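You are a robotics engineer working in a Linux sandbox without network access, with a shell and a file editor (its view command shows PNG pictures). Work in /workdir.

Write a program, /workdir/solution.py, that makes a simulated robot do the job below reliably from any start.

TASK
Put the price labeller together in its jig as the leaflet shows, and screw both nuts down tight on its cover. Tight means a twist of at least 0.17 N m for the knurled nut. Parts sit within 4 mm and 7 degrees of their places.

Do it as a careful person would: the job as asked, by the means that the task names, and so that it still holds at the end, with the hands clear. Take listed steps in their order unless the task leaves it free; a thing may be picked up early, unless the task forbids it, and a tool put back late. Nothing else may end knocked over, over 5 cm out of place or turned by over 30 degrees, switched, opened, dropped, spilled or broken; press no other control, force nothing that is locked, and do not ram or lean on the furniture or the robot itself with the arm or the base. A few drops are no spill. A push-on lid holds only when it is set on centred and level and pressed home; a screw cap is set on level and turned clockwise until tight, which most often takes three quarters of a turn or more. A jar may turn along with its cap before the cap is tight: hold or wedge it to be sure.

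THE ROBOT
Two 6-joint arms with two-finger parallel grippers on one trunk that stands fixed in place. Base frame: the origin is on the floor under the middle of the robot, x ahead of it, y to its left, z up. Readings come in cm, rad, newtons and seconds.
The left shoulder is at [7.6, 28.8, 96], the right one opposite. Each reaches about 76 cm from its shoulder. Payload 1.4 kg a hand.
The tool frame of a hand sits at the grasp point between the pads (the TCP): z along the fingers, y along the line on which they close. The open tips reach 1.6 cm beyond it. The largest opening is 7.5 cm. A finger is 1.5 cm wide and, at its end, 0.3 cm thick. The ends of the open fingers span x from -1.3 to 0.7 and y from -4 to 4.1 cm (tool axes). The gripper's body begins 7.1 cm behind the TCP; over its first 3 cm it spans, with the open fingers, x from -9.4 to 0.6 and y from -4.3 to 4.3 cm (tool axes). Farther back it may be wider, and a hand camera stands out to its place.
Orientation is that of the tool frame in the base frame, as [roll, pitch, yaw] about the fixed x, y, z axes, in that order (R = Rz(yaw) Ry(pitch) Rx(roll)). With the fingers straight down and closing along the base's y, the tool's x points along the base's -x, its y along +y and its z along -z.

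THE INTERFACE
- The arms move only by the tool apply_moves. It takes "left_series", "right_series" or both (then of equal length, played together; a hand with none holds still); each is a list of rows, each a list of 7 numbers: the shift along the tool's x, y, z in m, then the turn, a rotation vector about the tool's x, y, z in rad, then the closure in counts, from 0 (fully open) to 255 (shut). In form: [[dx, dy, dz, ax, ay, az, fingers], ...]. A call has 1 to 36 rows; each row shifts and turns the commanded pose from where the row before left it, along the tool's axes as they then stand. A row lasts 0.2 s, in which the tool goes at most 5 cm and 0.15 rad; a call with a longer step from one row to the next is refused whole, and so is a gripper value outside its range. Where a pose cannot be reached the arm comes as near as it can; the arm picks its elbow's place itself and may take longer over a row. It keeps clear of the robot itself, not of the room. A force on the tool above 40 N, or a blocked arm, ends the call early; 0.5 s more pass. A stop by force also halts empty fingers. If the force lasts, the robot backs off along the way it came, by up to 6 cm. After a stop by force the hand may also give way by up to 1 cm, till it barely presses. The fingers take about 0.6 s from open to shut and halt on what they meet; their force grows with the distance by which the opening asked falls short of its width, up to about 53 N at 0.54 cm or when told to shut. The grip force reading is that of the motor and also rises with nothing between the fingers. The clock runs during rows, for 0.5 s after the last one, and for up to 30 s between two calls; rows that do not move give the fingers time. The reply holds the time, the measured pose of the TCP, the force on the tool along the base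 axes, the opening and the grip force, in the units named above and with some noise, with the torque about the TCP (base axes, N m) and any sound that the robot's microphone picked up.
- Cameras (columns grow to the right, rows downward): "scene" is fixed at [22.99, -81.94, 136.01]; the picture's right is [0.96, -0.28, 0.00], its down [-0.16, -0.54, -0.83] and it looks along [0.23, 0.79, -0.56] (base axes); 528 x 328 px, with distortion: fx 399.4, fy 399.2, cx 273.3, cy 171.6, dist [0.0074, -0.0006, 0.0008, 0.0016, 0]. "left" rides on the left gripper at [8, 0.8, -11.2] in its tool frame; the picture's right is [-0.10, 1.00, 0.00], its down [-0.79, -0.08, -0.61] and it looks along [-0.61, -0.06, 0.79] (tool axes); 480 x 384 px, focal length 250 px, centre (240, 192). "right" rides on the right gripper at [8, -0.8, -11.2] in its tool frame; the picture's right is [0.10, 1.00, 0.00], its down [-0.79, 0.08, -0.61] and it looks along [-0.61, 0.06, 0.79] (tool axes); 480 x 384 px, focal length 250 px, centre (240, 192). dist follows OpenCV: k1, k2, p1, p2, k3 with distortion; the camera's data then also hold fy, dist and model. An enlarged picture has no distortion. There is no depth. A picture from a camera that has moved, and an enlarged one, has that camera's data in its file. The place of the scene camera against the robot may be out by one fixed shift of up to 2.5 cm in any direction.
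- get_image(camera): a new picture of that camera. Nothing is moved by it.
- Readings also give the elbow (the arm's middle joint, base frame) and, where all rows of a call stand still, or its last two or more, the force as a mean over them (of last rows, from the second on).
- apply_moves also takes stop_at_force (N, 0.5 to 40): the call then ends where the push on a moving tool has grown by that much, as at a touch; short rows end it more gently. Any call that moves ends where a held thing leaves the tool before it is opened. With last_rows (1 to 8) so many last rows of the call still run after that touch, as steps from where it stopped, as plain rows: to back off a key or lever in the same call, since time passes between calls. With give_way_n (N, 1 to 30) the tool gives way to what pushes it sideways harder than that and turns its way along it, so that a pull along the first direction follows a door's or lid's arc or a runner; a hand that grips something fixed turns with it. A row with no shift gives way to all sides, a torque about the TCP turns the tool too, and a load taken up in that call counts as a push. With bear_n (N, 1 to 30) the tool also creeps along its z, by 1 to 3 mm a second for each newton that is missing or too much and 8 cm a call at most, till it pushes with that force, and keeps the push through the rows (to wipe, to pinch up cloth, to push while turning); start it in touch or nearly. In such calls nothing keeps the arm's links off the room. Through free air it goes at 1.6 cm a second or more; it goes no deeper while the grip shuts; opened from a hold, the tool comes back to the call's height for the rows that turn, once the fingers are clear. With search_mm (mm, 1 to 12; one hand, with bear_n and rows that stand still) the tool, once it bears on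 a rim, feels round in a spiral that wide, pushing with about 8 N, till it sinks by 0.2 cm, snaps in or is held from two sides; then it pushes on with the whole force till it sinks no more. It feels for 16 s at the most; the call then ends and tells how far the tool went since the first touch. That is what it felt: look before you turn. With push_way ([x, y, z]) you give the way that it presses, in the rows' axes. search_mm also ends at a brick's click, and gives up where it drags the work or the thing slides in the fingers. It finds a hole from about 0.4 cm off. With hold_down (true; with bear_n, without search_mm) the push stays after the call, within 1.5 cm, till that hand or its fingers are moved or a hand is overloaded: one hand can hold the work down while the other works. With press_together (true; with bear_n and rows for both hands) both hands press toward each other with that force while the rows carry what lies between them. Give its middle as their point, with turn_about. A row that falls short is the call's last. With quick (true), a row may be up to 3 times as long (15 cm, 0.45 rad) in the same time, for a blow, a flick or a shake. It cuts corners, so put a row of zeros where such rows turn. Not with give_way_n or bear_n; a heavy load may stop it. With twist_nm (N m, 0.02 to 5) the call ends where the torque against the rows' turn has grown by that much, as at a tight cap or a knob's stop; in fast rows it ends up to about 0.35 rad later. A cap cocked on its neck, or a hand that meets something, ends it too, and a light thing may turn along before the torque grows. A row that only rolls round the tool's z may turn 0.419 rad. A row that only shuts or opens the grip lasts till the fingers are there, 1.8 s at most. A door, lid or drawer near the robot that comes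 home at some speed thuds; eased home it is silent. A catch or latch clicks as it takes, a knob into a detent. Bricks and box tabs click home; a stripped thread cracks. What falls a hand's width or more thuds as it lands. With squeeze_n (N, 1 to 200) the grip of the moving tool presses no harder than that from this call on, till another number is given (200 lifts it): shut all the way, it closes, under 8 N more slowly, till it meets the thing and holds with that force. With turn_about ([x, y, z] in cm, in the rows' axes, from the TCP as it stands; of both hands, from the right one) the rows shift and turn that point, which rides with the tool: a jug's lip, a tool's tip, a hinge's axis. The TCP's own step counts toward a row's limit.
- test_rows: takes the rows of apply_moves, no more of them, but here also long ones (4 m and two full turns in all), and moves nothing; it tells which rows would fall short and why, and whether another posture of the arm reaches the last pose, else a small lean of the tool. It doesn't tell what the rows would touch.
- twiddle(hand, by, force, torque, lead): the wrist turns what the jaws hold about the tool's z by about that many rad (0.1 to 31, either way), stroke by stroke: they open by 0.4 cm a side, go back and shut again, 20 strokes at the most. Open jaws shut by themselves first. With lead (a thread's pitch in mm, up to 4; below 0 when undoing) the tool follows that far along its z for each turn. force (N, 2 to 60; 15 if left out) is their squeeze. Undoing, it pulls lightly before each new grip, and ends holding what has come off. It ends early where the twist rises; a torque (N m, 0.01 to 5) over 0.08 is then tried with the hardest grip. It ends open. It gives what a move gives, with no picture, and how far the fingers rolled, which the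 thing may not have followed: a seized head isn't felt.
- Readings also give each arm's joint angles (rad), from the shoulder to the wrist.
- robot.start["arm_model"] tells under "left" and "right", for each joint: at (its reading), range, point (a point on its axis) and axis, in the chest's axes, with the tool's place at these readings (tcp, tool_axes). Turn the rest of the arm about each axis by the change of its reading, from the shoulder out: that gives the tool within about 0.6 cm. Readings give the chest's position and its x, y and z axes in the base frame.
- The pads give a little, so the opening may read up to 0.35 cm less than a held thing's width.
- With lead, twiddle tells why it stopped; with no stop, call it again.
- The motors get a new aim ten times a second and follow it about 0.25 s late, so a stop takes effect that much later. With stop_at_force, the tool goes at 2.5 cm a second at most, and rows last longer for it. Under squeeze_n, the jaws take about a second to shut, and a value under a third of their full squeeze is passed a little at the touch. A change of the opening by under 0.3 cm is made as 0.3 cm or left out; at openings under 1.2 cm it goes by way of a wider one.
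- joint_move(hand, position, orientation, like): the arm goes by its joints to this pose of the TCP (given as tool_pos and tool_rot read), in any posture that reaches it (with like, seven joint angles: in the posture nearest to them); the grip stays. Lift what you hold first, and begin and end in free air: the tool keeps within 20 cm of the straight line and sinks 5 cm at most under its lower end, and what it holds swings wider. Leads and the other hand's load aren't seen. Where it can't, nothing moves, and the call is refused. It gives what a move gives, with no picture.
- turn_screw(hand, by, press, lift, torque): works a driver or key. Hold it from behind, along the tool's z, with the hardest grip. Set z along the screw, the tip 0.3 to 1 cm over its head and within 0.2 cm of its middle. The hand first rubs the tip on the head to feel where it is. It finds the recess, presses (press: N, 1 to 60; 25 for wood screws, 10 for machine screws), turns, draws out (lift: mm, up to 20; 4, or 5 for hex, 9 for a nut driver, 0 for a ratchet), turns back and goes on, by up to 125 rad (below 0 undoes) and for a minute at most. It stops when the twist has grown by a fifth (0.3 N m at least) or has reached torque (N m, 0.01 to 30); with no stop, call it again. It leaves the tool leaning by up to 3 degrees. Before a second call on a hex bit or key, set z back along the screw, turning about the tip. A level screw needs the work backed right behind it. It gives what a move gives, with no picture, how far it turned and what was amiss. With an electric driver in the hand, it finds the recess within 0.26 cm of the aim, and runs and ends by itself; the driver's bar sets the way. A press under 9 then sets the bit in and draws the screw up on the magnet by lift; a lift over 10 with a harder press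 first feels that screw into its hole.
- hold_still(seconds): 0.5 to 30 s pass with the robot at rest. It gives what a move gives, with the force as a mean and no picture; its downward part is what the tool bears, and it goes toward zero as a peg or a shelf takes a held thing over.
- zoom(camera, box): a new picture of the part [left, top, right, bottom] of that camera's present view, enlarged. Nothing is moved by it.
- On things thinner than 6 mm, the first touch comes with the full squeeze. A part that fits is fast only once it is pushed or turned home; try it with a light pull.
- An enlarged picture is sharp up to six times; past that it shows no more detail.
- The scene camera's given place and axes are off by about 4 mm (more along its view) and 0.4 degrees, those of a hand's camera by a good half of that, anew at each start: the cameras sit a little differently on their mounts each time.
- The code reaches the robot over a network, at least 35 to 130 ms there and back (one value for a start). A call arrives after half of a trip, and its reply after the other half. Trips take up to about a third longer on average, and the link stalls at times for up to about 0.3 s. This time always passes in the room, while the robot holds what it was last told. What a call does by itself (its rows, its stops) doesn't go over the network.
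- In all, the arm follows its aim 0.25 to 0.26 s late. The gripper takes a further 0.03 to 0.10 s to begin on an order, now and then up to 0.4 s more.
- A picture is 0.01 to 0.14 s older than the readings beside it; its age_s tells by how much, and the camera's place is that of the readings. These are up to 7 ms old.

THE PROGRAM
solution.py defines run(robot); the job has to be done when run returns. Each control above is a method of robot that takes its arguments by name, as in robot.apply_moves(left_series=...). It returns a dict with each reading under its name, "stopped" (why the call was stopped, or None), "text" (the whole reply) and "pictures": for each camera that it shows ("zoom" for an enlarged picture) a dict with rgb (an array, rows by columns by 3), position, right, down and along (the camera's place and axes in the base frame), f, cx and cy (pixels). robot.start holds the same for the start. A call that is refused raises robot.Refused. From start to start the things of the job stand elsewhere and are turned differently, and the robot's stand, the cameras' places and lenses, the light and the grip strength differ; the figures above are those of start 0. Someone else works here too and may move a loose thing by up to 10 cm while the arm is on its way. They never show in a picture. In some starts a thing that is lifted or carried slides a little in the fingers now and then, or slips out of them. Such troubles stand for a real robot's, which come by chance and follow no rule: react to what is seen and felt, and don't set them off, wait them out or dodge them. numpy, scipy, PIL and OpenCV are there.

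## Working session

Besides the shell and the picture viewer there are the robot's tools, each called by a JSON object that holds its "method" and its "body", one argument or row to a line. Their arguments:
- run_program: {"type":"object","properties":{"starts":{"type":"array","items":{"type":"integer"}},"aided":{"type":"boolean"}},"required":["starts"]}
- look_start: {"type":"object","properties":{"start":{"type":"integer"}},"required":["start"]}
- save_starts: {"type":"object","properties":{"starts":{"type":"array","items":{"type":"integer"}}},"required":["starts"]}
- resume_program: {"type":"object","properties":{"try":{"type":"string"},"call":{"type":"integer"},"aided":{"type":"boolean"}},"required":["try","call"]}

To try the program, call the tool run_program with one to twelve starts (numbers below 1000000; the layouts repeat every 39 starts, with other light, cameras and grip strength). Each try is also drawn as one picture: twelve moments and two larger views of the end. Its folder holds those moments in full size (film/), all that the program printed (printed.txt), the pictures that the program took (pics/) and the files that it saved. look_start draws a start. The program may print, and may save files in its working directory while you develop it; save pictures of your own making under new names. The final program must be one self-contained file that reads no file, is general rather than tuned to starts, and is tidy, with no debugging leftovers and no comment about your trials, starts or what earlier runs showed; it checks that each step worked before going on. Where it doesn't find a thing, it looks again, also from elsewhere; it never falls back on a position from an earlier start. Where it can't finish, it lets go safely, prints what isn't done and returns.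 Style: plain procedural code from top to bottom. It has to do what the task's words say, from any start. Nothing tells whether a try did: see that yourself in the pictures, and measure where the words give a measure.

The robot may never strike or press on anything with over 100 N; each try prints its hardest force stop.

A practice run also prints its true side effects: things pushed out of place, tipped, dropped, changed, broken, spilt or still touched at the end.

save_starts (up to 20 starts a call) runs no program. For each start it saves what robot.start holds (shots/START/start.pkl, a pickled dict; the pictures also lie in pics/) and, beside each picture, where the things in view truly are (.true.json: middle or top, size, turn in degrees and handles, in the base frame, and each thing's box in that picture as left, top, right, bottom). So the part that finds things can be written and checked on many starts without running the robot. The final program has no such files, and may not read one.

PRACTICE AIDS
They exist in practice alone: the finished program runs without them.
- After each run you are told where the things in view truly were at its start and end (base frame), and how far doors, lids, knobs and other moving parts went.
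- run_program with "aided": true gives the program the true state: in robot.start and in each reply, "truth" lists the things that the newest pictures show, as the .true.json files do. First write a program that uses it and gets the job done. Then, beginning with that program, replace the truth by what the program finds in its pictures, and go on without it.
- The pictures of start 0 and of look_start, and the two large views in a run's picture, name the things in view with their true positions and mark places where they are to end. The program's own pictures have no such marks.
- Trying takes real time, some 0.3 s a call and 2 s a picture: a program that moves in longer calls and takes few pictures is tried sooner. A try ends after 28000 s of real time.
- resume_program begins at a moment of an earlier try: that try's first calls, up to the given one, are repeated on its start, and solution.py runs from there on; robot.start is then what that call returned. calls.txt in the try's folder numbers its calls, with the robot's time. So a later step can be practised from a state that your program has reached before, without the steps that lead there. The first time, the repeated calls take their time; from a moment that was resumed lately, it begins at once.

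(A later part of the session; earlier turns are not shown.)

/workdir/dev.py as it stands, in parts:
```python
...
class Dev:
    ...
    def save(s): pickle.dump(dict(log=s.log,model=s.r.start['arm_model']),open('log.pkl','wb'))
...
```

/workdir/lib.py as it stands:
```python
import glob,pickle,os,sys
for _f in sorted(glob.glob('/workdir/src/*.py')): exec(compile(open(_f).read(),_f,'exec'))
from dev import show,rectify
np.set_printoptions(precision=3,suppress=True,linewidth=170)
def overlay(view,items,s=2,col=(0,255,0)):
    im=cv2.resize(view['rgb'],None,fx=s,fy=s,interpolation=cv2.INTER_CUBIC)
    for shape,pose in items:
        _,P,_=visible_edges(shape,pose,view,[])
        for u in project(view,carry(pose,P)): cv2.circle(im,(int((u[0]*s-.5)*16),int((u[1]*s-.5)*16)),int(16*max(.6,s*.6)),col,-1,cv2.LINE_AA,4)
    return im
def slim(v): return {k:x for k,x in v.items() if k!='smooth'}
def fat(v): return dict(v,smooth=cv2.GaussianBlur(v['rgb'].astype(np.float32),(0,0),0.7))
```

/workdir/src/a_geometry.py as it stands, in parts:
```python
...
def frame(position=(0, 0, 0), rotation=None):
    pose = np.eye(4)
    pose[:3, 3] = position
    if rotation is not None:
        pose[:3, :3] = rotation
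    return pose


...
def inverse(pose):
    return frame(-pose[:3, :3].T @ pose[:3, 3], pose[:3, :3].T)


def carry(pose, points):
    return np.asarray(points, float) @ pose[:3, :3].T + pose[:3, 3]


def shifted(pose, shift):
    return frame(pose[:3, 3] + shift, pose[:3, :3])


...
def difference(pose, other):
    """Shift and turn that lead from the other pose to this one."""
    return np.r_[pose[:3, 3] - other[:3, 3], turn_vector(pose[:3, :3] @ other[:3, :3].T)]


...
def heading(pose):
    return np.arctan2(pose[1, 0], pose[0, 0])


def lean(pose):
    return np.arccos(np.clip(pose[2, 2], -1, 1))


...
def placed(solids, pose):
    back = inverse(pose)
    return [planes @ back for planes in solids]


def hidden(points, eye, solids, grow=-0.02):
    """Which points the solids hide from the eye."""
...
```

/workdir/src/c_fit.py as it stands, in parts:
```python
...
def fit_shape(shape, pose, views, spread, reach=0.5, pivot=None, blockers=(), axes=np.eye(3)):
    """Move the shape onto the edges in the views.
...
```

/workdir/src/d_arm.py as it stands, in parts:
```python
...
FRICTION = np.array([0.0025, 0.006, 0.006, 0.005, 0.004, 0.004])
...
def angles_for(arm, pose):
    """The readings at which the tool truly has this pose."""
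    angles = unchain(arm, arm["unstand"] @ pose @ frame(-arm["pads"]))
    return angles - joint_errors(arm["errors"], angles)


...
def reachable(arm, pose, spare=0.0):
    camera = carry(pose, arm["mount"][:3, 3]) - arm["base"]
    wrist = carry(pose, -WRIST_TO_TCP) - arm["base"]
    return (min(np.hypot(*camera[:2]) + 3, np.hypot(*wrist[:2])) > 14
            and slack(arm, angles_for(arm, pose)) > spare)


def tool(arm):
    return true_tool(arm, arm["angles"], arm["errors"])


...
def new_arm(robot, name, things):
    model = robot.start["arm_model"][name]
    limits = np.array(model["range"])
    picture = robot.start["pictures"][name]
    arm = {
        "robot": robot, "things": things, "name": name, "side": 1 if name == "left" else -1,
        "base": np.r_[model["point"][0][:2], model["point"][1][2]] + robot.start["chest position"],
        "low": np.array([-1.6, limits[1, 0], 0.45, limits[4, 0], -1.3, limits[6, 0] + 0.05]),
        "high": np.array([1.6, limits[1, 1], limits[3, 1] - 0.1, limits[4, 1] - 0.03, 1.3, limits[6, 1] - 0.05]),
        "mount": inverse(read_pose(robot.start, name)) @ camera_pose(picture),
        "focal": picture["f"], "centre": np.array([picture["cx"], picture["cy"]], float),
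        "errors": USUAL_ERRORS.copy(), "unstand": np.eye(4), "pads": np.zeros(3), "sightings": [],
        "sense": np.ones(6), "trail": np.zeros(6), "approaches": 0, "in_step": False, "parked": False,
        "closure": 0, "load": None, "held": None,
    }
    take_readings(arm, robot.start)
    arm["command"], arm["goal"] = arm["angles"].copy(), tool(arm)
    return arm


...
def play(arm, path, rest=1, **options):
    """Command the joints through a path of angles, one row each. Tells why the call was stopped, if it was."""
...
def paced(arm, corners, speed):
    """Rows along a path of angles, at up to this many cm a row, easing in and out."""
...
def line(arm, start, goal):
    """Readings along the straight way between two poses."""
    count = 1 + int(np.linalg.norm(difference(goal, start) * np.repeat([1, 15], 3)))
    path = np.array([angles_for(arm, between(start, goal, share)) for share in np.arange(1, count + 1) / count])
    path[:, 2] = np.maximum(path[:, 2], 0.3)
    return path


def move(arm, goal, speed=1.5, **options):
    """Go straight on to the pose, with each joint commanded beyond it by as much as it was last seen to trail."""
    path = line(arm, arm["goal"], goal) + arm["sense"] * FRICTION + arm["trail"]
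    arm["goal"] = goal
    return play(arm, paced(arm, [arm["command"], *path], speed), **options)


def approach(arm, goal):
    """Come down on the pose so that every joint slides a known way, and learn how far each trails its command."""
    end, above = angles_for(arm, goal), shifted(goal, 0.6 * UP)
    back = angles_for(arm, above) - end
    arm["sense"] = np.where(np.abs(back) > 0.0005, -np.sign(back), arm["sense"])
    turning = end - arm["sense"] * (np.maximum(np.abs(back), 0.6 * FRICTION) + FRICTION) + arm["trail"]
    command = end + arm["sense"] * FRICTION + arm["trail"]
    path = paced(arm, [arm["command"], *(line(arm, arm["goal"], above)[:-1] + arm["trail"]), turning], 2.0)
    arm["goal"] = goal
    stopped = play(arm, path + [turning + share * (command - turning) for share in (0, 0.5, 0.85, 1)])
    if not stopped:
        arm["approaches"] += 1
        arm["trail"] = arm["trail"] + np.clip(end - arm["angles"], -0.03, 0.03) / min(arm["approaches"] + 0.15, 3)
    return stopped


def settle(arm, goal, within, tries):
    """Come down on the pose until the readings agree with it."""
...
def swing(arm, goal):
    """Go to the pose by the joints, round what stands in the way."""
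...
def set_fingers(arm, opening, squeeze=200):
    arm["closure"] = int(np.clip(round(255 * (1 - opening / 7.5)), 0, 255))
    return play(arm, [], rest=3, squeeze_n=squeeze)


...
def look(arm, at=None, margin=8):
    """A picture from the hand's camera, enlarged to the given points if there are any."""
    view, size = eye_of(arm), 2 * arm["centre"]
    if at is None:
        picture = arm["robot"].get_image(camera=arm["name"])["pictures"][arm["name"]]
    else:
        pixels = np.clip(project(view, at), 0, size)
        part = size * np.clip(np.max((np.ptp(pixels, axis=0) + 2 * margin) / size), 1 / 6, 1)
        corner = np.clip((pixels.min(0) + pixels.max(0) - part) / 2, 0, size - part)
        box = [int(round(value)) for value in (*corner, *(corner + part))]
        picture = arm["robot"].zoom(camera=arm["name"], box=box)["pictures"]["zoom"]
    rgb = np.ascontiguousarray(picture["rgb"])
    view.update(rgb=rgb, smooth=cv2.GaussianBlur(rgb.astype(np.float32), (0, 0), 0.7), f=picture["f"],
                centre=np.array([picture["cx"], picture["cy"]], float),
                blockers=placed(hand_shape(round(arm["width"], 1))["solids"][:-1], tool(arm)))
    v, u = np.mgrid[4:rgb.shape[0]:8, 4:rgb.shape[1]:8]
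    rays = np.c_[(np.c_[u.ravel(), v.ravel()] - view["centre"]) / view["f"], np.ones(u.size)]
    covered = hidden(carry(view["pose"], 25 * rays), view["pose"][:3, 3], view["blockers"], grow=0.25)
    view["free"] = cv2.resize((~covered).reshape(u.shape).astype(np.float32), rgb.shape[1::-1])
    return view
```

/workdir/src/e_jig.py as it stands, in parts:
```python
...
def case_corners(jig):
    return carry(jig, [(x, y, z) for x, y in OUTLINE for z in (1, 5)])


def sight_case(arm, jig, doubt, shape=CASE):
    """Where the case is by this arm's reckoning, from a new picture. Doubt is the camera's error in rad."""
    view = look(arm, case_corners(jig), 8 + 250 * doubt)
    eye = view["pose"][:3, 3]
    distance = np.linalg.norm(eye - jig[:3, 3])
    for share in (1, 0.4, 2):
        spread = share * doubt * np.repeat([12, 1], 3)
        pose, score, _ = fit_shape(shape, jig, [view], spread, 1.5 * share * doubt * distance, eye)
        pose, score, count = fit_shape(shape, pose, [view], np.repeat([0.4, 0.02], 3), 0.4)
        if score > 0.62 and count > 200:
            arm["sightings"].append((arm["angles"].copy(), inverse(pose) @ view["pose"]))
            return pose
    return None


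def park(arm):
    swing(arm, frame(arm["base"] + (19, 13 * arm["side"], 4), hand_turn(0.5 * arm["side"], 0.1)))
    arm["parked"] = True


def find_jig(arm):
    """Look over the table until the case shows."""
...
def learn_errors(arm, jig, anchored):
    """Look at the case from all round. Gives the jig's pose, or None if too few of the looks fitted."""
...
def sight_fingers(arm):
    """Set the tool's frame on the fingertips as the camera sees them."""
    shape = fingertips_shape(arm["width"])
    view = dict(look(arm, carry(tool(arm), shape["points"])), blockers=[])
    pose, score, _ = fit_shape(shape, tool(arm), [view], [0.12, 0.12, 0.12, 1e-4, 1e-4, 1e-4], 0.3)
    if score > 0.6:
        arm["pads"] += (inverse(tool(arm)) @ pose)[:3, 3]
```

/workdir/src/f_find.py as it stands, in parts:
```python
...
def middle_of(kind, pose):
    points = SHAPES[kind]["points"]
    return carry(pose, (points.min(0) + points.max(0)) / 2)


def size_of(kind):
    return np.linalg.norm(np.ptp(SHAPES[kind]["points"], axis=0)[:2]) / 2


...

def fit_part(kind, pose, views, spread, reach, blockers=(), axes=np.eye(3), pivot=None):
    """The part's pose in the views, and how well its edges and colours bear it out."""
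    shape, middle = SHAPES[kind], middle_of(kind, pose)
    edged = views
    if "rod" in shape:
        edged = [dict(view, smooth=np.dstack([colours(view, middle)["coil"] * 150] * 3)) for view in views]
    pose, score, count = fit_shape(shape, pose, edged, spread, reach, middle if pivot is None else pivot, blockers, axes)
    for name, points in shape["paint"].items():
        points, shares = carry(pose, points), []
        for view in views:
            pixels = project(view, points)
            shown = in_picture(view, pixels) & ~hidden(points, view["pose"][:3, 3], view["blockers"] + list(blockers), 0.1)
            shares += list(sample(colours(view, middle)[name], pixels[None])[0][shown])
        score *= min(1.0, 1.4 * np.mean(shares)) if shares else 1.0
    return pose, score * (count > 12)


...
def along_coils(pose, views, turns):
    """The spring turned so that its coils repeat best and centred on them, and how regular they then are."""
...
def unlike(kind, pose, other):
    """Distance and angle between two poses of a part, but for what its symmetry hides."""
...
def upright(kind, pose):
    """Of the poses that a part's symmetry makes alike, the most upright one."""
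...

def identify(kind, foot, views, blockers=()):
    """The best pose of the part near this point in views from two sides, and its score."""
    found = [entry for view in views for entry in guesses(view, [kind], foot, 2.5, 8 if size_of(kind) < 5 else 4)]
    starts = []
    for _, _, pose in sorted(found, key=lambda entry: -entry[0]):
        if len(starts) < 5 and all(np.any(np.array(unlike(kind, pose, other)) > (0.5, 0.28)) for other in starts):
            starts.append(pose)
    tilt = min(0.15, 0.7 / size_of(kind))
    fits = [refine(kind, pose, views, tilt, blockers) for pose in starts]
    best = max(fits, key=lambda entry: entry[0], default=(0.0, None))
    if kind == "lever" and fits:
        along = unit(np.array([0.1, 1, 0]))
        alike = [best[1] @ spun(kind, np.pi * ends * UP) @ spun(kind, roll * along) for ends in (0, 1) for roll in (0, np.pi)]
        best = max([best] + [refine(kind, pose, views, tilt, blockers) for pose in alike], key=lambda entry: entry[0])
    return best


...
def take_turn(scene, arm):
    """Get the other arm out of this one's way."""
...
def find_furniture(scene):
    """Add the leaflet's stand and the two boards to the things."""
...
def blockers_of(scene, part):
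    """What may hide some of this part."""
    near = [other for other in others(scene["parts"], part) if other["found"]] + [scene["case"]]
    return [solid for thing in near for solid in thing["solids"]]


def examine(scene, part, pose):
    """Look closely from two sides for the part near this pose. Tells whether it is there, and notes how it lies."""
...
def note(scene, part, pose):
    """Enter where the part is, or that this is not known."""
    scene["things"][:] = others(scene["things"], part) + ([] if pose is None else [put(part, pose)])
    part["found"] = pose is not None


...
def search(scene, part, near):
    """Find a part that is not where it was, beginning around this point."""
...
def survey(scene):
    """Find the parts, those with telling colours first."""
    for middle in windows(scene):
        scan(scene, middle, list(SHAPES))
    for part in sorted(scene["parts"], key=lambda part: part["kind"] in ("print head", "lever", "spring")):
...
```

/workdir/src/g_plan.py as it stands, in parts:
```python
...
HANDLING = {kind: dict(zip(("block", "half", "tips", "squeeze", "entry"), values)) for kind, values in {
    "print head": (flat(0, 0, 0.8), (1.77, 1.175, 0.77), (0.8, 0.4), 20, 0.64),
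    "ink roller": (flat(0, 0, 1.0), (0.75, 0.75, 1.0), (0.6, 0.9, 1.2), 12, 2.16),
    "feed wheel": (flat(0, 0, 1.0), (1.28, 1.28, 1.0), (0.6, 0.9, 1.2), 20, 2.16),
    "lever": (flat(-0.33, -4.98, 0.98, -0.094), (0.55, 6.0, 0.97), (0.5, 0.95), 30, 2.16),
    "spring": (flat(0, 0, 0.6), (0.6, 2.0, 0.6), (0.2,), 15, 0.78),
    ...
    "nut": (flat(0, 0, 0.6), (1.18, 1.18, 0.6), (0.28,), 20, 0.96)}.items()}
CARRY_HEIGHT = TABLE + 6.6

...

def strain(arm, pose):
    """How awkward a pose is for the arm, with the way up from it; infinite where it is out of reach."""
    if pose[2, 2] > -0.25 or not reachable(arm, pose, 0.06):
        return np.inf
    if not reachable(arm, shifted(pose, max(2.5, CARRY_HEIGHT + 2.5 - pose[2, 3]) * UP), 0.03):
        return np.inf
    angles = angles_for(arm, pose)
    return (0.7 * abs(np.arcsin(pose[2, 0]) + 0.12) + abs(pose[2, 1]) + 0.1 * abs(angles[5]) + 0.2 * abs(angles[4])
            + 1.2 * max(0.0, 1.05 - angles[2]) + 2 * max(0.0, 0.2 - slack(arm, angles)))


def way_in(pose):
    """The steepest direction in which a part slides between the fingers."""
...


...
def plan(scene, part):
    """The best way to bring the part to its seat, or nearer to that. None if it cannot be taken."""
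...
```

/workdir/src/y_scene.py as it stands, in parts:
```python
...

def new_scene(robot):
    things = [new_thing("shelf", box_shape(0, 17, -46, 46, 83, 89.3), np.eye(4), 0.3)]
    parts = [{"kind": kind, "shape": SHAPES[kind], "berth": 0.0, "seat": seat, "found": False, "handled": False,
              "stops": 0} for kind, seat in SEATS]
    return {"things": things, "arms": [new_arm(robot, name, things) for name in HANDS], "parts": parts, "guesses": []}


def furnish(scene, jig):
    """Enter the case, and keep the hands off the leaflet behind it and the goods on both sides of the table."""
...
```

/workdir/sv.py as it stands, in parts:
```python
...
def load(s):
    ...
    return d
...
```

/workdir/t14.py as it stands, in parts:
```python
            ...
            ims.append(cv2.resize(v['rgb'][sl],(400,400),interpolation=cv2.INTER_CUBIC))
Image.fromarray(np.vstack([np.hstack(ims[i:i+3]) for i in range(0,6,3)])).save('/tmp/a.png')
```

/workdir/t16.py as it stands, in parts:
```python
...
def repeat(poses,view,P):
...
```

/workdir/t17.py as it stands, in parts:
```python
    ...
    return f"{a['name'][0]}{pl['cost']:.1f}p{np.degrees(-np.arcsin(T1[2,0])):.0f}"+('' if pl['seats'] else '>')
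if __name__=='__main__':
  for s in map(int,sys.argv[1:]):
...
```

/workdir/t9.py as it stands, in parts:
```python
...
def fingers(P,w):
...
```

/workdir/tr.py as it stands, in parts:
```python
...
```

```bash
cd /workdir; python - <<'EOF'
def sub(f,a,b,n=1):
    s=open(f).read(); assert a in s,(f,a); open(f,'w').write(s.replace(a,b,n))
s=open('src/d_arm.py').read()
a=s.index('def move(arm');b=s.index('def approach')
s=s[:a]+'''def move(arm, goal, speed=1.5, **options):
    """Go straight on to the pose, with each joint commanded beyond it by as much as it trails."""
    corners, last = [], angles_for(arm, arm["goal"])
    for angles in line(arm, arm["goal"], goal):
        arm["sense"] = np.where(np.abs(angles - last) > 0.001, np.sign(angles - last), arm["sense"])
        lead = arm["sense"] * FRICTION + arm["trail"]
        corners += [angles + lead] if corners else [last + lead, angles + lead]
        last = angles
    arm["goal"] = goal
    return play(arm, corners[:1] + paced(arm, corners, speed), **options)


'''+s[b:]
open('src/d_arm.py','w').write(s)
sub('src/g_plan.py','''def strain(arm, pose):''','''def lifted(pose):
    return shifted(pose, max(2.5, CARRY_HEIGHT - pose[2, 3]) * UP)


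def strain(arm, pose):''')
sub('src/g_plan.py','''    if pose[2, 2] > -0.25 or not reachable(arm, pose, 0.06):
        return np.inf
    if not reachable(arm, shifted(pose, max(2.5, CARRY_HEIGHT + 2.5 - pose[2, 3]) * UP), 0.03):
        return np.inf
''','''    if pose[2, 2] > -0.25 or not reachable(arm, pose, 0.06) or not reachable(arm, lifted(pose), 0.03):
        return np.inf
''')
sub('src/g_plan.py','CARRY_HEIGHT = TABLE + 6.6','CARRY_HEIGHT = TABLE + 9.3')
EOF
cat > src/h_do.py <<'EOF'

# ---------------------------------------------------------------- taking, carrying and placing

def sight_part(scene, arm, part, pose, spread, reach, axes=np.eye(3), pivot=None):
    """The part's pose from one new picture, or None if it does not show near the given one."""
    kind, blockers = part["kind"], blockers_of(scene, part)
    view = look(arm, carry(pose, part["shape"]["points"]), 10 + 12 * reach)
    for wider in (1, 2.5):
        seen, score = fit_part(kind, pose, [view], wider * np.array(spread), wider * reach, blockers, axes, pivot)
        if kind == "spring":
            loosest = np.argmax(spread[3:])
            turns = np.linspace(-3, 3, 41)[:, None] * wider * spread[3 + loosest] * axes[:, loosest]
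            seen, regular = along_coils(seen, [view], turns)
            score = min(1.0, 1.5 * regular) * min(1.0, 1.6 * score)
        if score > 0.55:
            return seen
    return None


def sight_load(scene, arm):
    """See how the part lies between the fingers. Tells whether it shows there."""
    pose, part = tool(arm), arm["load"]
    tilt = min(0.08, 0.4 / size_of(part["kind"]))
    spin = tilt if part["kind"] == "cover" else 0.015
    seen = sight_part(scene, arm, part, pose @ arm["held"], [0.15, 0.05, 0.15, spin, tilt, spin], 0.45, pose[:3, :3],
                      carry(pose, (0.1, 0, 1.2)))
    if seen is not None:
        arm["held"] = inverse(pose) @ seen
    return seen is not None


def sight_jig(scene, arm):
    """Where the case is by this arm's reckoning in its present posture."""
    things = [part for part in scene["parts"] if part["found"] and part is not arm["load"]]
    blockers = [solid for thing in things for solid in thing["solids"]]
    if arm["load"] is not None:
        blockers += placed(arm["load"]["shape"]["solids"], tool(arm) @ arm["held"])
    view = look(arm, case_corners(scene["jig"]))
    pose, score, count = fit_shape(CASE, scene["jig"], [view], np.repeat([0.15, 0.004], 3), 0.4, tool(arm)[:3, 3], blockers)
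    return pose if score > 0.5 and count > 60 else scene["jig"]


def holding(arm):
    return arm["load"] is not None and arm["width"] > 0.5


def rise(arm):
    """Go up to the height of travel, first the way in which things slide out of the fingers."""
    if arm["goal"][2, 3] < CARRY_HEIGHT - 0.5:
        top = lifted(arm["goal"])
        if abs(arm["goal"][2, 1]) > 0.1:
            move(arm, shifted(arm["goal"], 2 * way_in(arm["goal"])))
        move(arm, top)


def pick(scene, part, way):
    """Take the part as planned. Tells whether the fingers hold it."""
    arm, grasp, kind = take_turn(scene, way["arm"]), way["grasp"], part["kind"]
    goal = way["pose"] @ grasp["pose"]
    over = (part["points"][:, 2].max() + 0.9 - carry(goal, (0.1, 0, 1.6))[2]) * way_in(goal)
    set_fingers(arm, way["opening"])
    if swing(arm, lifted(goal)) or approach(arm, shifted(goal, over)):
        return False
    tilt = min(0.03, 0.15 / size_of(kind))
    seen = sight_part(scene, arm, part, part["pose"], [0.25, 0.25, 0.12, tilt, tilt, 2 * tilt], 0.6)
    if seen is None or np.any(np.array(unlike(kind, seen, part["pose"])) > (0.9, 0.2)):
        return False
    goal = seen @ inverse(part["pose"]) @ goal
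    if approach(arm, shifted(goal, over)) or not settle(arm, goal, 0.13, 4) and missed(arm, goal) > 0.3:
        return False
    off = (inverse(tool(arm)) @ goal)[:3, 3] * (1, 0, 1)
    set_fingers(arm, 0, HANDLING[kind]["squeeze"])
    part["handled"] = True
    if abs(arm["width"] + 0.1 - grasp["width"]) > 0.4:
        set_fingers(arm, way["opening"])
        return False
    arm.update(load=part, held=frame(off) @ inverse(grasp["pose"]))
    note(scene, part, None)
    move(arm, lifted(arm["goal"]))
    return holding(arm)


def missed(arm, goal):
    return np.linalg.norm(tool(arm)[:3, 3] - goal[:3, 3])


def let_go(scene, arm, margin):
    """Open the fingers just clear of the part and draw the hand up."""
    part = arm["load"]
    note(scene, part, upright(part["kind"], tool(arm) @ arm["held"]))
    arm["load"] = None
    set_fingers(arm, min(7.5, arm["width"] + 0.1 + margin))
    rise(arm)


def height_over(arm, goal):
    """How far the held part is above this pose of it."""
    kind = arm["load"]["kind"]
    return middle_of(kind, tool(arm) @ arm["held"])[2] - middle_of(kind, goal)[2]


def hover(scene, arm, seat, height):
    """Bring the held part exactly over its seat, by sight. Gives the seat as the arm reckons it here, or None."""
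    goal = seat
    for extra in (0.5, 0.0, 0.0):
        aimed = goal @ inverse(arm["held"])
        if approach(arm, shifted(aimed, (height + extra) * UP)) or not holding(arm) or not sight_load(scene, arm):
            return None
        goal = sight_jig(scene, arm) @ inverse(scene["jig"]) @ seat
        if not extra and np.linalg.norm((goal @ inverse(arm["held"]) - aimed)[:3, 3]) < 0.08:
            break
    return None if approach(arm, shifted(goal @ inverse(arm["held"]), height * UP)) else goal


def insert(scene, arm, seat):
    """Lower the held part on to its seat. Tells whether it went all the way."""
    entry = HANDLING[arm["load"]["kind"]]["entry"]
    for _ in range(5):
        goal = hover(scene, arm, seat, entry + 0.45)
        if goal is None:
            return False
        aimed = goal @ inverse(arm["held"])
        for height in (max(entry - 0.7, -0.1), -0.25):
            if move(arm, shifted(aimed, height * UP), 0.5) or height_over(arm, goal) > height + 0.55:
                break
        else:
            if height_over(arm, goal) < 0.25:
                return True
        move(arm, shifted(aimed, (entry + 1.2) * UP))
    return False


def set_down(scene, arm, goal):
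    """Put the held part down at this pose of it."""
    aimed = goal @ inverse(arm["held"])
    if not swing(arm, lifted(aimed)) and not approach(arm, shifted(aimed, 1.0 * UP)):
        settle(arm, aimed, 0.15, 2)


def is_seated(scene, part):
    distance, angle = unlike(part["kind"], part["pose"], scene["jig"] @ part["seat"])
    return part["found"] and distance < 0.33 and angle < 0.09


def locate(scene, part, pose):
    """Find the part again, at this pose if it is there."""
    return examine(scene, part, pose) or search(scene, part, middle_of(part["kind"], pose))


def bring(scene, part):
    """One go at the part: take it, and put it on its seat or down where it can be taken better."""
    way = plan(scene, part)
    if way is None:
        return
    arm = way["arm"]
    if not pick(scene, part, way):
        arm["load"] = None
        return rise(arm)
    sight_load(scene, arm)
    if way["seats"]:
        swing(arm, lifted(way["goal"] @ inverse(arm["held"])))
        insert(scene, arm, way["goal"])
    else:
        part["stops"] += 1
        set_down(scene, arm, way["goal"])
    let_go(scene, arm, 0.6)


def assemble(scene, part):
    """Work on the part until it is seen on its seat."""
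    for _ in range(8):
        if not part["found"] and not search(scene, part, scene["jig"][:3, 3]):
            return False
        if is_seated(scene, part):
            return True
        bring(scene, part)
        locate(scene, part, part["pose"])
    return is_seated(scene, part)
EOF
cat >> src/y_scene.py <<'EOF'


def get_bearings(scene):
    """Find the jig, and learn from it how each arm's readings err."""
    for arm in scene["arms"]:
        park(arm)
    for arm in scene["arms"]:
        own = find_jig(take_turn(scene, arm))
        if own is None:
            return False
        anchored = "jig" in scene
        furnish(scene, scene.get("jig", own))
        jig = learn_errors(arm, scene["jig"], anchored)
        if jig is None:
            return False
        furnish(scene, jig)
        park(arm)
        sight_fingers(arm)
    return True
EOF
cat > devboot.py <<'EOF'
import lib
from lib import *
from tr import things
NAMES={'roll':'label roll','wheel':'feed wheel','roller':'ink roller','head':'print head','spring':'spring','lever':'lever','cover':'cover','nut':'nut'}
EOF
cat > harness.py <<'EOF'
"""dev wrapper: logs what the program does (log.txt), keeps the views (V.pkl), and the scene at checkpoints"""
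import lib,os,pickle,time,traceback,numpy as np
from lib import *
G=vars(lib);S={'calls':0,'views':[],'scene':None,'truth':None,'t':0}
def log(*a):
    with open('log.txt','a') as f: print(f"[{S['calls']}]",*a,file=f)
def r(x,k=10): return '('+','.join(f'{v:.1f}' for v in np.ravel(x)*k)+')'
class Proxy:
    def __init__(s,rb): s.rb=rb;s.start=rb.start;s.Refused=rb.Refused
    def __getattr__(s,n):
        def call(**k):
            x=getattr(s.rb,n)(**k);S['calls']+=1;S['last']=x;S['t']=x.get('time_s',S['t'])
            if x.get('truth'): S['truth']=x['truth']
            if x.get('stopped'): log('STOPPED',n,x['stopped'])
            if 'ound' in x['text'] or 'heard' in x['text']: log('TEXT',[l for l in x['text'].split('\n') if 'ound' in l or 'heard' in l])
            return x
        return call
def wrap(name,after,before=None):
    f=G[name]
    def g(*a,**k):
        b=before(*a,**k) if before else None
        x=f(*a,**k);after(x,b,*a,**k);return x
    G[name]=g
def short(p): return p['kind'].split()[-1]
def injig(kind,pose):
    q=inverse(S['scene']['jig'])@pose;return f"{r(middle_of(kind,q),1)} y{np.degrees(heading(q)):.0f} T{np.degrees(lean(q)):.0f}"
def a_look(v,b,arm,*a,**k): S['views'].append(dict(call=S['calls'],view={k:x for k,x in v.items() if k in('rgb','pose','f','centre','blockers')},tool=tool(arm),hand=arm['name'],width=arm['width'],truth=S['truth'],fits=[]))
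wrap('look',a_look)
def a_fp(x,b,kind,pose,views,*a,**k):
    S['score']=x[1]
    if len(views)==1 and S['views'] and views[0]['rgb'] is S['views'][-1]['view']['rgb']: S['views'][-1]['fits']=[(kind,x[0],x[1],pose)]
wrap('fit_part',a_fp)
wrap('fit_shape',lambda x,b,*a,**k:S.update(fs=x[1:]))
wrap('identify',lambda x,b,kind,*a,**k:log('  identify',kind,f'{x[0]:.2f}',injig(kind,x[1]) if x[1] is not None else ''))
def a_plan(x,b,scene,part):
    if x is None: return log('PLAN',short(part),'none')
    T=x['pose']@x['grasp']['pose'];U=x['goal']@x['grasp']['pose']
    log('PLAN',short(part),x['arm']['name'],f"cost {x['cost']:.1f} pitch {np.degrees(-np.arcsin(T[2,0])):.0f} open {x['opening']:.1f}",'seat' if x['seats'] else 'via '+injig(part['kind'],x['goal']),'q',r(angles_for(x['arm'],T),1),r(angles_for(x['arm'],U),1))
wrap('plan',a_plan)
wrap('approach',lambda x,b,arm,goal:log('    approach',r(tool(arm)[:3,3]-goal[:3,3]),'rot',r(difference(tool(arm),goal)[3:],1000)))
wrap('move',lambda x,b,arm,goal,*a,**k:log('    move',f'z{goal[2,3]-TABLE:.1f}',r(tool(arm)[:3,3]-goal[:3,3]),'F',r(arm['force'],1),f"w{arm['width']:.2f}"))
def a_sp(x,b,scene,arm,part,pose,spread,reach,axes=np.eye(3),*a):
    k=part['kind']
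    log('   sight',short(part),f"{S['score']:.2f}",'NONE' if x is None else r(axes.T@(middle_of(k,x)-middle_of(k,pose)))+' deg'+r(axes.T@difference(x,pose)[3:],57.3))
wrap('sight_part',a_sp)
def a_sj(x,b,scene,arm):
    p=tool(arm)[:3,3];log('   jig',f"{S['fs'][0]:.2f} n{S['fs'][1]}",r(carry(x@inverse(scene['jig']),p)-p),'mrad'+r(difference(x,scene['jig'])[3:],1000))
    S['views'][-1]['fits']=[('case',x,S['fs'][0],scene['jig'])]
wrap('sight_jig',a_sj)
wrap('pick',lambda x,b,scene,part,way:log('  pick',short(part),x,f"w {way['arm']['width']:.2f}/{way['grasp']['width']:.2f}"))
wrap('insert',lambda x,b,*a:log('  insert',x))
wrap('search',lambda x,b,scene,part,*a:log('  SEARCH',short(part),x))
def snapshot(scene,tag):
    rb=scene['arms'][0]['robot']
    for a in scene['arms']: a['robot']=None
    pickle.dump(scene,open(f'scene_{tag}.pkl','wb'))
    for a in scene['arms']: a['robot']=rb
    log('SNAP',tag)
def a_as(x,b,scene,part):
    log('DONE' if x else 'FAILED',short(part),r(middle_of(part['kind'],part['pose'])-middle_of(part['kind'],scene['jig']@part['seat'])) if 'pose' in part else '',f"t={S['t']:.0f}");snapshot(scene,[p is part for p in scene['parts']].index(True)+1)
wrap('assemble',a_as)
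wrap('new_scene',lambda x,*a:S.update(scene=x))
wrap('survey',lambda x,b,scene:snapshot(scene,0))
def restore(robot,path):
    sc=pickle.load(open(path,'rb'));S['scene']=sc
    for a in sc['arms']: a['robot']=robot
    for p in sc['parts']: p['shape']=SHAPES[p['kind']]
    return sc
def go(robot,body):
    try: body(Proxy(robot))
    except Exception: log(traceback.format_exc());print(traceback.format_exc())
    pickle.dump(S['views'],open('V.pkl','wb'))
EOF
cat > solution.py <<'EOF'
import sys; sys.path.insert(0,'/workdir')
from harness import *
def body(robot):
    sc=lib.new_scene(robot)
    if not lib.get_bearings(sc): return print('no bearings')
    lib.find_furniture(sc);lib.survey(sc)
    for p in sc['parts'][:7]:
        if not lib.assemble(sc,p): print('failed',p['kind']);break
    for a in sc['arms']: lib.park(a)
def run(robot): go(robot,body)
EOF
python -c "import solution"
```

```text
(no output)
```

{"method": "run_program", "body": {
  "starts": [8,3],
  "aided": true
}}

```text
start 8: the program ran to its end; ended at 572 s after 341 calls; force stops 0; side effects: none; picture: runs/013_start8/film.png
truly, at the start (base frame, cm): label roll middle [55.0, 32.9, 75.7], turned 91.0 degrees; feed wheel middle [45.2, 30.8, 75.8], turned -132.0 degrees; ink roller middle [37.8, 16.9, 75.8], turned 64.0 degrees; print head middle [41.9, 23.2, 75.9], turned -112.0 degrees; return spring middle [62.7, 24.5, 74.6], turned 120.0 degrees; squeeze lever middle [30.7, -1.2, 75.0], turned -114.0 degrees; labeller cover middle [42.4, -41.5, 76.1], turned 2.0 degrees; knurled nut middle [35.0, -50.4, 74.6], turned -50.0 degrees; knurled nut middle [32.0, -12.9, 74.6], turned 10.0 degrees; labeller case middle [46.2, -8.9, 77.3], turned -90.0 degrees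; labeller jig middle [46.0, -9.0, 75.2], turned -90.0 degrees; labeller parts board middle [42.8, 21.4, 75.2], turned -89.0 degrees; cover board middle [42.3, -38.2, 74.8], turned -88.0 degrees; labeller leaflet middle [73.4, -8.0, 87.3], turned -88.0 degrees
truly, at the end (base frame, cm): label roll middle [55.0, 32.9, 75.7], turned 91.0 degrees; feed wheel middle [43.4, -3.7, 76.7], turned -159.0 degrees; ink roller middle [43.4, 0.3, 76.7], turned 97.0 degrees; print head middle [47.5, -1.2, 76.8], turned -90.0 degrees; return spring middle [62.7, 24.5, 74.6], turned 120.0 degrees; squeeze lever middle [42.4, -13.7, 76.7], turned -90.0 degrees; labeller cover middle [42.4, -41.5, 76.1], turned 2.0 degrees; knurled nut middle [35.0, -50.4, 74.6], turned -50.0 degrees; knurled nut middle [32.0, -12.9, 74.6], turned 10.0 degrees; cover board middle [42.3, -38.2, 74.8], turned -88.0 degrees; bleach ticket middle [48.6, 52.2, 77.1], turned -90.0 degrees; toilet cleaner ticket middle [53.4, 52.2, 77.1], turned -90.0 degrees; labeller parts board middle [42.8, 21.4, 75.2], turned -89.0 degrees; ticket board middle [51.0, 57.0, 75.0], turned -90.0 degrees; floor cleaner ticket middle [53.4, 61.8, 77.1], turned -90.0 degrees; cistern block box middle [56.0, -58.5, 78.1], turned -86.0 degrees
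truly, parts that move: yellow display tray left inner wall turns from 90 (shut) to 0 (open) degrees: 0 at the start, 0 to 0 on the way, 0 at the end; yellow display tray left back ear turns from 90 (shut) to 0 (open) degrees: 0 at the start, 0 to 0 on the way, 0 at the end; yellow display tray left wall top turns from 90 (shut) to 0 (open) degrees: 0 at the start, 0 to 0 on the way, 0 at the end; yellow display tray left outer wall turns from 90 (shut) to 0 (open) degrees: 0 at the start, 0 to 0 on the way, 0 at the end; yellow display tray left front ear turns from 90 (shut) to 0 (open) degrees: 0 at the start, 0 to 0 on the way, 0 at the end
failed spring

start 3: the program ran to its end; ended at 498 s after 299 calls; force stops 0; side effects: none; picture: runs/013_start3/film.png
truly, at the start (base frame, cm): label roll middle [38.6, 16.1, 75.9], turned 85.0 degrees; feed wheel middle [69.0, 29.5, 75.0], turned -59.0 degrees; ink roller middle [43.9, 19.3, 75.8], turned 87.0 degrees; print head middle [50.8, 22.9, 75.9], turned -167.0 degrees; return spring middle [35.4, 28.8, 75.4], turned 59.0 degrees; squeeze lever middle [29.3, 30.8, 75.0], turned 100.0 degrees; labeller cover middle [47.7, -36.7, 76.1], turned 180.0 degrees; knurled nut middle [49.5, -20.7, 74.6], turned 2.0 degrees; knurled nut middle [41.3, -23.8, 75.2], turned -64.0 degrees; labeller parts board middle [48.5, 26.0, 75.2], turned -90.0 degrees; labeller jig middle [51.0, -4.0, 75.2], turned -90.0 degrees; labeller case middle [51.2, -3.9, 77.3], turned -90.0 degrees; cover board middle [47.6, -34.5, 74.8], turned -93.0 degrees
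truly, at the end (base frame, cm): label roll middle [38.6, 16.1, 75.9], turned 85.0 degrees; feed wheel middle [69.3, 20.5, 75.0], turned -62.0 degrees; ink roller middle [48.4, 5.4, 76.7], turned 77.0 degrees; print head middle [52.4, 3.8, 76.8], turned -90.0 degrees; squeeze lever middle [29.3, 30.8, 75.0], turned 100.0 degrees; labeller cover middle [47.7, -36.7, 76.1], turned 180.0 degrees; knurled nut middle [49.5, -20.7, 74.6], turned 2.0 degrees; knurled nut middle [41.3, -23.8, 75.2], turned -64.0 degrees; cover board middle [47.6, -34.5, 74.8], turned -93.0 degrees; labeller parts board middle [48.5, 26.0, 75.2], turned -90.0 degrees; bleach ticket middle [53.6, 57.2, 77.1], turned -90.0 degrees; toilet cleaner ticket middle [58.4, 57.2, 77.1], turned -90.0 degrees; cistern block box middle [61.0, -53.5, 78.1], turned -86.0 degrees; bathroom cleaner ticket middle [53.6, 66.8, 77.1], turned -90.0 degrees; ticket board middle [56.0, 62.0, 75.0], turned -90.0 degrees
truly, parts that move: yellow display tray left inner wall turns from 90 (shut) to 0 (open) degrees: 0 at the start, 0 to 0 on the way, 0 at the end; yellow display tray left outer wall turns from 90 (shut) to 0 (open) degrees: 0 at the start, 0 to 0 on the way, 0 at the end; yellow display tray left back ear turns from 90 (shut) to 0 (open) degrees: 0 at the start, 0 to 0 on the way, 0 at the end; yellow display tray left wall top turns from 90 (shut) to 0 (open) degrees: 0 at the start, 0 to 0 on the way, 0 at the end; yellow display tray left front ear turns from 90 (shut) to 0 (open) degrees: 0 at the start, 0 to 0 on the way, 0 at the end
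failed feed wheel
```

```bash
cd /workdir; cut -c1-150 runs/013_start8/log.txt | head -120
```

```text
[119]   identify ink roller 0.92 (-8.1,25.9,1.7) y26 T0
[123]   identify feed wheel 0.92 (-0.8,39.9,2.0) y111 T2
[127]   identify label roll 0.94 (9.2,42.0,1.4) y-86 T11
[132]   identify cover 0.87 (-3.5,-32.7,2.1) y92 T1
[136]   identify nut 0.94 (-14.0,-4.0,0.8) y161 T1
[140]   identify nut 0.94 (-10.8,-41.8,0.8) y-55 T1
[145]   identify print head 0.95 (-4.0,32.2,1.8) y-22 T1
[149]   identify lever 0.94 (-15.3,7.7,1.1) y-25 T1
[153]   identify spring 1.00 (16.8,33.7,0.4) y-150 T0
[153] SNAP 0
[153] PLAN head left cost 1.2 pitch 21 open 3.5 seat q (-0.2,0.5,2.1,0.2,-0.1,-0.2) (-0.7,1.0,1.1,0.8,0.2,0.6)
[156]     approach (-0.9,1.3,-0.9) rot (-1.7,-1.5,4.0)
[157]    sight head 0.98 (-0.3,1.4,0.4) deg(0.9,1.4,0.4)
[158]     approach (-0.1,-0.3,-0.8) rot (-1.5,1.6,1.3)
[159]     approach (0.3,0.6,-0.4) rot (2.0,-0.1,-0.3)
[161]     move z9.3 (0.3,0.1,-0.2) F (0.2,0.3,-0.5) w2.31
[161]   pick head True w 2.31/2.35
[162]    sight head 0.00 NONE
[164]     approach (-0.5,1.5,-1.0) rot (-0.7,-0.1,2.5)
[165]    sight head 0.96 (-0.2,0.1,0.2) deg(0.0,0.2,-0.2)
[166]    jig 0.96 n811 (0.1,-0.5,-0.1) mrad(1.8,0.7,0.2)
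[167]     approach (1.3,0.5,-0.9) rot (1.8,-2.1,1.5)
[168]    sight head 0.91 (-0.1,-0.0,0.2) deg(-0.0,-0.1,-0.2)
[169]    jig 0.96 n792 (0.3,-0.7,-0.1) mrad(2.2,-0.1,-0.8)
[170]     approach (1.2,-0.6,0.6) rot (-0.9,-1.8,4.6)
[171]     move z4.1 (0.0,0.6,1.8) F (0.2,-0.6,1.7) w2.31
[172]     move z3.9 (0.0,0.5,3.6) F (-0.2,0.6,2.2) w2.31
[172]   insert True
[174]     move z9.3 (0.4,1.1,-1.4) F (-0.9,0.3,-0.9) w3.00
[179]   identify print head 0.68 (1.6,7.8,2.8) y0 T1
[179] DONE head (1.6,1.3,0.6) t=281
[179] SNAP 1
[179] PLAN roller left cost 0.2 pitch 7 open 2.7 seat q (-0.4,0.6,1.9,0.6,-0.1,-0.5) (-0.6,1.1,1.0,1.0,0.0,0.3)
[182]     approach (-0.1,1.0,-1.5) rot (0.1,-1.9,3.3)
[183]    sight roller 0.89 (1.1,1.2,-1.0) deg(-0.0,-0.2,0.0)
[184]     approach (0.2,0.3,1.0) rot (-2.1,2.7,2.9)
[185]     approach (-0.8,0.5,-0.1) rot (-1.6,1.6,0.1)
[187]     move z9.3 (1.9,0.4,0.1) F (-0.5,-0.1,0.1) w1.38
[187]   pick roller True w 1.38/1.50
[188]    sight roller 0.86 (-1.9,-0.1,-0.9) deg(-0.1,-0.1,0.0)
[190]     approach (0.7,2.0,-2.8) rot (2.5,2.1,5.9)
[191]    sight roller 0.88 (-0.1,-0.0,0.1) deg(0.0,0.1,-0.0)
[192]    jig 0.95 n888 (1.1,-0.6,-0.2) mrad(0.4,-1.0,-1.9)
[193]     approach (0.3,0.4,0.4) rot (-1.3,-6.0,0.8)
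[194]    sight roller 0.94 (-0.1,-0.0,0.1) deg(-0.0,0.0,0.0)
[195]    jig 0.94 n887 (0.8,-0.7,-0.4) mrad(2.0,-1.5,-3.0)
[196]     approach (0.4,-0.5,1.2) rot (-1.7,-0.9,-0.2)
[197]     move z5.2 (0.5,-0.5,1.9) F (-0.8,0.2,0.5) w1.38
[198]     move z3.5 (0.7,-0.3,1.8) F (-0.3,1.3,1.4) w1.38
[198]   insert True
[200]     move z9.3 (0.4,0.9,-0.4) F (-0.2,1.2,-0.6) w2.07
[205]   identify ink roller 0.98 (-2.4,9.3,2.7) y26 T0
[205] DONE roller (1.4,0.5,0.6) t=321
[205] SNAP 2
[205] PLAN wheel left cost 0.3 pitch 14 open 3.8 seat q (0.0,0.7,1.8,0.5,-0.0,-0.0) (-0.7,1.1,1.0,0.9,0.1,0.5)
[208]     approach (-0.4,0.8,-1.2) rot (-1.4,-3.6,-0.5)
[209]    sight wheel 0.99 (1.1,0.3,-0.3) deg(0.2,0.6,0.0)
[210]     approach (-0.2,0.7,-0.7) rot (0.1,0.4,5.7)
[211]     approach (-0.5,0.2,0.1) rot (-0.0,2.1,4.6)
[213]     move z9.3 (1.4,0.4,0.3) F (0.0,-0.4,-0.6) w2.49
[213]   pick wheel True w 2.49/2.56
[214]    sight wheel 0.52 NONE
[216]     approach (0.7,2.2,-2.8) rot (0.4,0.7,5.1)
[217]    sight wheel 0.00 NONE
[217]   insert False
[219]     move z9.6 (1.3,0.4,2.1) F (1.8,-0.7,-0.5) w3.21
[224]   identify feed wheel 0.30 (-3.6,7.7,6.4) y-0 T87
[230]   identify feed wheel 1.00 (-2.5,5.2,2.5) y-43 T1
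[230]   SEARCH wheel True
[230] DONE wheel (1.1,-0.9,-1.1) t=364
[230] SNAP 3
[230] PLAN lever right cost 0.1 pitch 7 open 2.3 seat q (0.9,0.7,1.8,0.5,0.0,0.1) (0.5,0.7,1.7,0.6,0.1,1.0)
[234]     approach (-0.4,0.4,0.9) rot (1.6,-0.6,0.3)
[235]    sight lever 0.74 (-1.3,1.3,0.3) deg(0.0,-0.2,0.2)
[236]     approach (-0.2,0.1,-0.1) rot (-1.5,6.7,1.0)
[237]     approach (-1.0,-0.9,0.3) rot (-3.6,-1.6,-0.9)
[238]     approach (-0.1,-0.7,-0.1) rot (2.9,-4.2,2.2)
[240]     move z9.3 (-0.7,-0.9,-0.7) F (0.1,-0.4,-0.5) w1.23
[240]   pick lever True w 1.23/1.10
[241]    sight lever 0.72 (-0.0,-0.6,-0.5) deg(0.3,0.3,-0.5)
[243]     approach (-0.8,0.2,-0.6) rot (0.0,1.4,0.1)
[244]    sight lever 0.64 (0.2,-0.4,0.0) deg(0.1,-0.3,-0.4)
[245]    jig 0.91 n634 (0.2,0.2,-0.5) mrad(0.0,0.1,-0.7)
[246]     approach (-0.8,-0.3,-0.4) rot (1.3,0.6,4.7)
[247]    sight lever 0.66 (-0.0,-0.1,-0.1) deg(0.2,-0.5,0.2)
[248]    jig 0.91 n627 (0.0,0.5,-0.4) mrad(0.1,0.5,0.4)
[249]     approach (-0.2,-0.3,-0.4) rot (1.0,1.8,-0.5)
[250]     move z5.2 (-0.4,-0.3,0.9) F (0.0,-0.1,-0.3) w1.23
[251]     move z3.5 (0.1,0.2,3.1) F (0.1,0.0,2.0) w1.23
[251]   insert True
[253]     move z9.3 (0.3,0.1,0.4) F (-0.3,0.4,-1.5) w1.92
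[258]   identify lever 0.85 (-3.6,-4.8,2.8) y-0 T1
[258] DONE lever (-0.6,-1.1,1.6) t=410
[258] SNAP 4
[258] PLAN spring left cost 2.4 pitch 42 open 2.4 seat q (0.0,1.2,0.9,0.6,-0.6,-1.0) (-0.7,1.1,1.1,0.3,-0.4,-0.8)
[262]     approach (0.2,2.5,-1.3) rot (-0.8,1.9,9.1)
[263]    sight spring 0.98 NONE
[263]   pick spring False w 2.40/1.20
[264]     move z9.3 (-0.6,1.5,-1.5) F (-5.8,-0.7,-1.1) w2.40
[269]   identify spring 1.00 (17.0,33.4,0.2) y-151 T1
[269] PLAN spring left cost 2.4 pitch 42 open 2.4 seat q (0.0,1.2,0.9,0.7,-0.6,-1.0) (-0.7,1.1,1.1,0.3,-0.4,-0.8)
[272]     approach (-0.3,1.7,-0.0) rot (1.5,-1.2,4.5)
[273]    sight spring 1.00 NONE
[273]   pick spring False w 2.40/1.20
[274]     move z9.3 (0.2,1.2,-1.2) F (-4.3,-1.7,-0.8) w2.40
[279]   identify spring 1.00 (17.0,33.5,0.3) y-150 T1
[279] PLAN spring left cost 2.4 pitch 42 open 2.4 seat q (0.0,1.2,0.9,0.6,-0.6,-1.0) (-0.7,1.1,1.1,0.3,-0.4,-0.8)
[282]     approach (-0.7,1.9,-0.0) rot (1.4,-3.7,5.8)
[283]    sight spring 1.00 NONE
[283]   pick spring False w 2.40/1.20
[284]     move z9.3 (-0.1,1.8,-2.0) F (-0.3,0.0,-1.2) w2.40
[289]   identify spring 1.00 (17.1,33.4,0.2) y-150 T1
[289] PLAN spring left cost 2.4 pitch 42 open 2.4 seat q (0.0,1.2,0.9,0.6,-0.6,-1.0) (-0.7,1.1,1.1,0.3,-0.4,-0.8)
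[292]     approach (-0.5,2.3,0.4) rot (1.0,-1.3,5.1)
[293]    sight spring 1.00 NONE
[293]   pick spring False w 2.40/1.20
[294]     move z9.3 (-0.0,1.2,-3.2) F (-0.6,-0.7,-1.2) w2.40
[299]   identify spring 1.00 (17.0,33.4,0.3) y-150 T1
[299] PLAN spring left cost 2.4 pitch 42 open 2.4 seat q (0.0,1.2,0.9,0.6,-0.6,-1.0) (-0.7,1.1,1.1,0.3,-0.4,-0.8)
[302]     approach (-0.3,2.2,0.4) rot (-1.3,-2.7,3.5)
```

```bash
cd /workdir; grep -v "approach\|move" runs/013_start3/log.txt | cut -c1-150 | tail -32
```

```text
[227]   identify feed wheel 0.98 (18.4,24.6,0.7) y91 T0
[227]   SEARCH wheel True
[227] PLAN wheel left cost 1.1 pitch 42 open 3.8 seat q (-0.2,1.2,1.0,0.2,0.0,0.1) (-0.7,0.7,1.8,-0.1,0.4,0.5)
[231]    sight wheel 0.00 NONE
[231]   pick wheel False w 3.82/2.56
[237]   identify feed wheel 0.98 (18.5,24.5,0.7) y52 T0
[237] PLAN wheel left cost 1.1 pitch 42 open 3.8 seat q (-0.2,1.2,1.0,0.2,0.0,0.1) (-0.7,0.7,1.8,-0.1,0.4,0.5)
[241]    sight wheel 0.00 NONE
[241]   pick wheel False w 3.82/2.56
[247]   identify feed wheel 0.98 (18.4,24.6,0.7) y116 T0
[247] PLAN wheel left cost 1.1 pitch 42 open 3.8 seat q (-0.1,1.2,1.0,0.2,-0.0,-0.0) (-0.7,0.7,1.8,-0.1,0.4,0.5)
[251]    sight wheel 0.00 NONE
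[251]   pick wheel False w 3.82/2.56
[257]   identify feed wheel 1.00 (18.5,24.5,0.7) y75 T0
[257] PLAN wheel left cost 1.1 pitch 42 open 3.8 seat q (-0.1,1.2,0.9,0.3,-0.1,-0.0) (-0.7,0.7,1.8,-0.1,0.4,0.5)
[261]    sight wheel 0.00 NONE
[261]   pick wheel False w 3.82/2.56
[267]   identify feed wheel 0.99 (18.5,24.5,0.7) y52 T0
[267] PLAN wheel left cost 1.1 pitch 42 open 3.8 seat q (-0.2,1.2,0.9,0.2,0.0,0.1) (-0.7,0.7,1.8,-0.1,0.4,0.5)
[271]    sight wheel 0.00 NONE
[271]   pick wheel False w 3.82/2.56
[277]   identify feed wheel 0.98 (18.4,24.5,0.7) y95 T0
[277] PLAN wheel left cost 1.1 pitch 42 open 3.8 seat q (-0.1,1.2,0.9,0.2,-0.1,-0.0) (-0.7,0.7,1.8,-0.1,0.4,0.5)
[281]    sight wheel 0.00 NONE
[281]   pick wheel False w 3.82/2.56
[287]   identify feed wheel 1.00 (18.4,24.6,0.7) y88 T0
[287] PLAN wheel left cost 1.1 pitch 42 open 3.8 seat q (-0.1,1.2,0.9,0.2,-0.0,0.0) (-0.7,0.7,1.8,-0.1,0.4,0.5)
[291]    sight wheel 0.00 NONE
[291]   pick wheel False w 3.82/2.56
[297]   identify feed wheel 0.98 (18.5,24.6,0.7) y63 T0
[297] FAILED wheel (212.6,190.4,-16.4) t=492
[297] SNAP 3
```

```bash
cd /workdir; cat > vv.py <<'EOF'
"""vv.py [-s scale] [-n] run:start:call ... -> /tmp/a.png"""
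from lib import *
from PIL import Image
_C={}
def V(run,s):
    if (run,s) not in _C: _C[run,s]=pickle.load(open(f'/workdir/runs/{int(run):03d}_start{s}/V.pkl','rb'))
    return _C[run,s]
def getv(run,s,c):
    e=min(V(run,s),key=lambda e:abs(e['call']-c));v=fat(e['view']);rgb=v['rgb']
    vv,u=np.mgrid[4:rgb.shape[0]:8,4:rgb.shape[1]:8];rays=np.c_[(np.c_[u.ravel(),vv.ravel()]-v['centre'])/v['f'],np.ones(u.size)]
    cov=hidden(carry(v['pose'],25*rays),v['pose'][:3,3],v['blockers'],grow=.25);v['free']=cv2.resize((~cov).reshape(u.shape).astype(np.float32),rgb.shape[1::-1])
    return e,v
if __name__=='__main__':
    A=sys.argv[1:];sc=.7;no=False;ims=[]
    if A[0]=='-s': sc=float(A[1]);A=A[2:]
    if A[0]=='-n': no=True;A=A[1:]
    for a in A:
        run,s,cs=a.split(':')
        for c in cs.split(','):
            e,v=getv(run,s,int(c))
            im=overlay(v,[] if no else [(CASE if f[0]=='case' else SHAPES[f[0]],f[1]) for f in e['fits']],sc)
            im=cv2.resize(im,(int(480*sc),int(384*sc)));cv2.putText(im,f"{s}:{e['call']}",(3,14),0,.5,(255,255,0),1);ims.append(im)
    n=min(len(ims),int(1400/480/sc));ims+=[ims[0]*0]*(-len(ims)%n)
    Image.fromarray(np.vstack([np.hstack(ims[i:i+n]) for i in range(0,len(ims),n)])).save('/tmp/a.png')
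EOF
python vv.py 13:8:162,165,166,188,214,217,244,263,235,179 13:3:231
```

```text
(no output)
```

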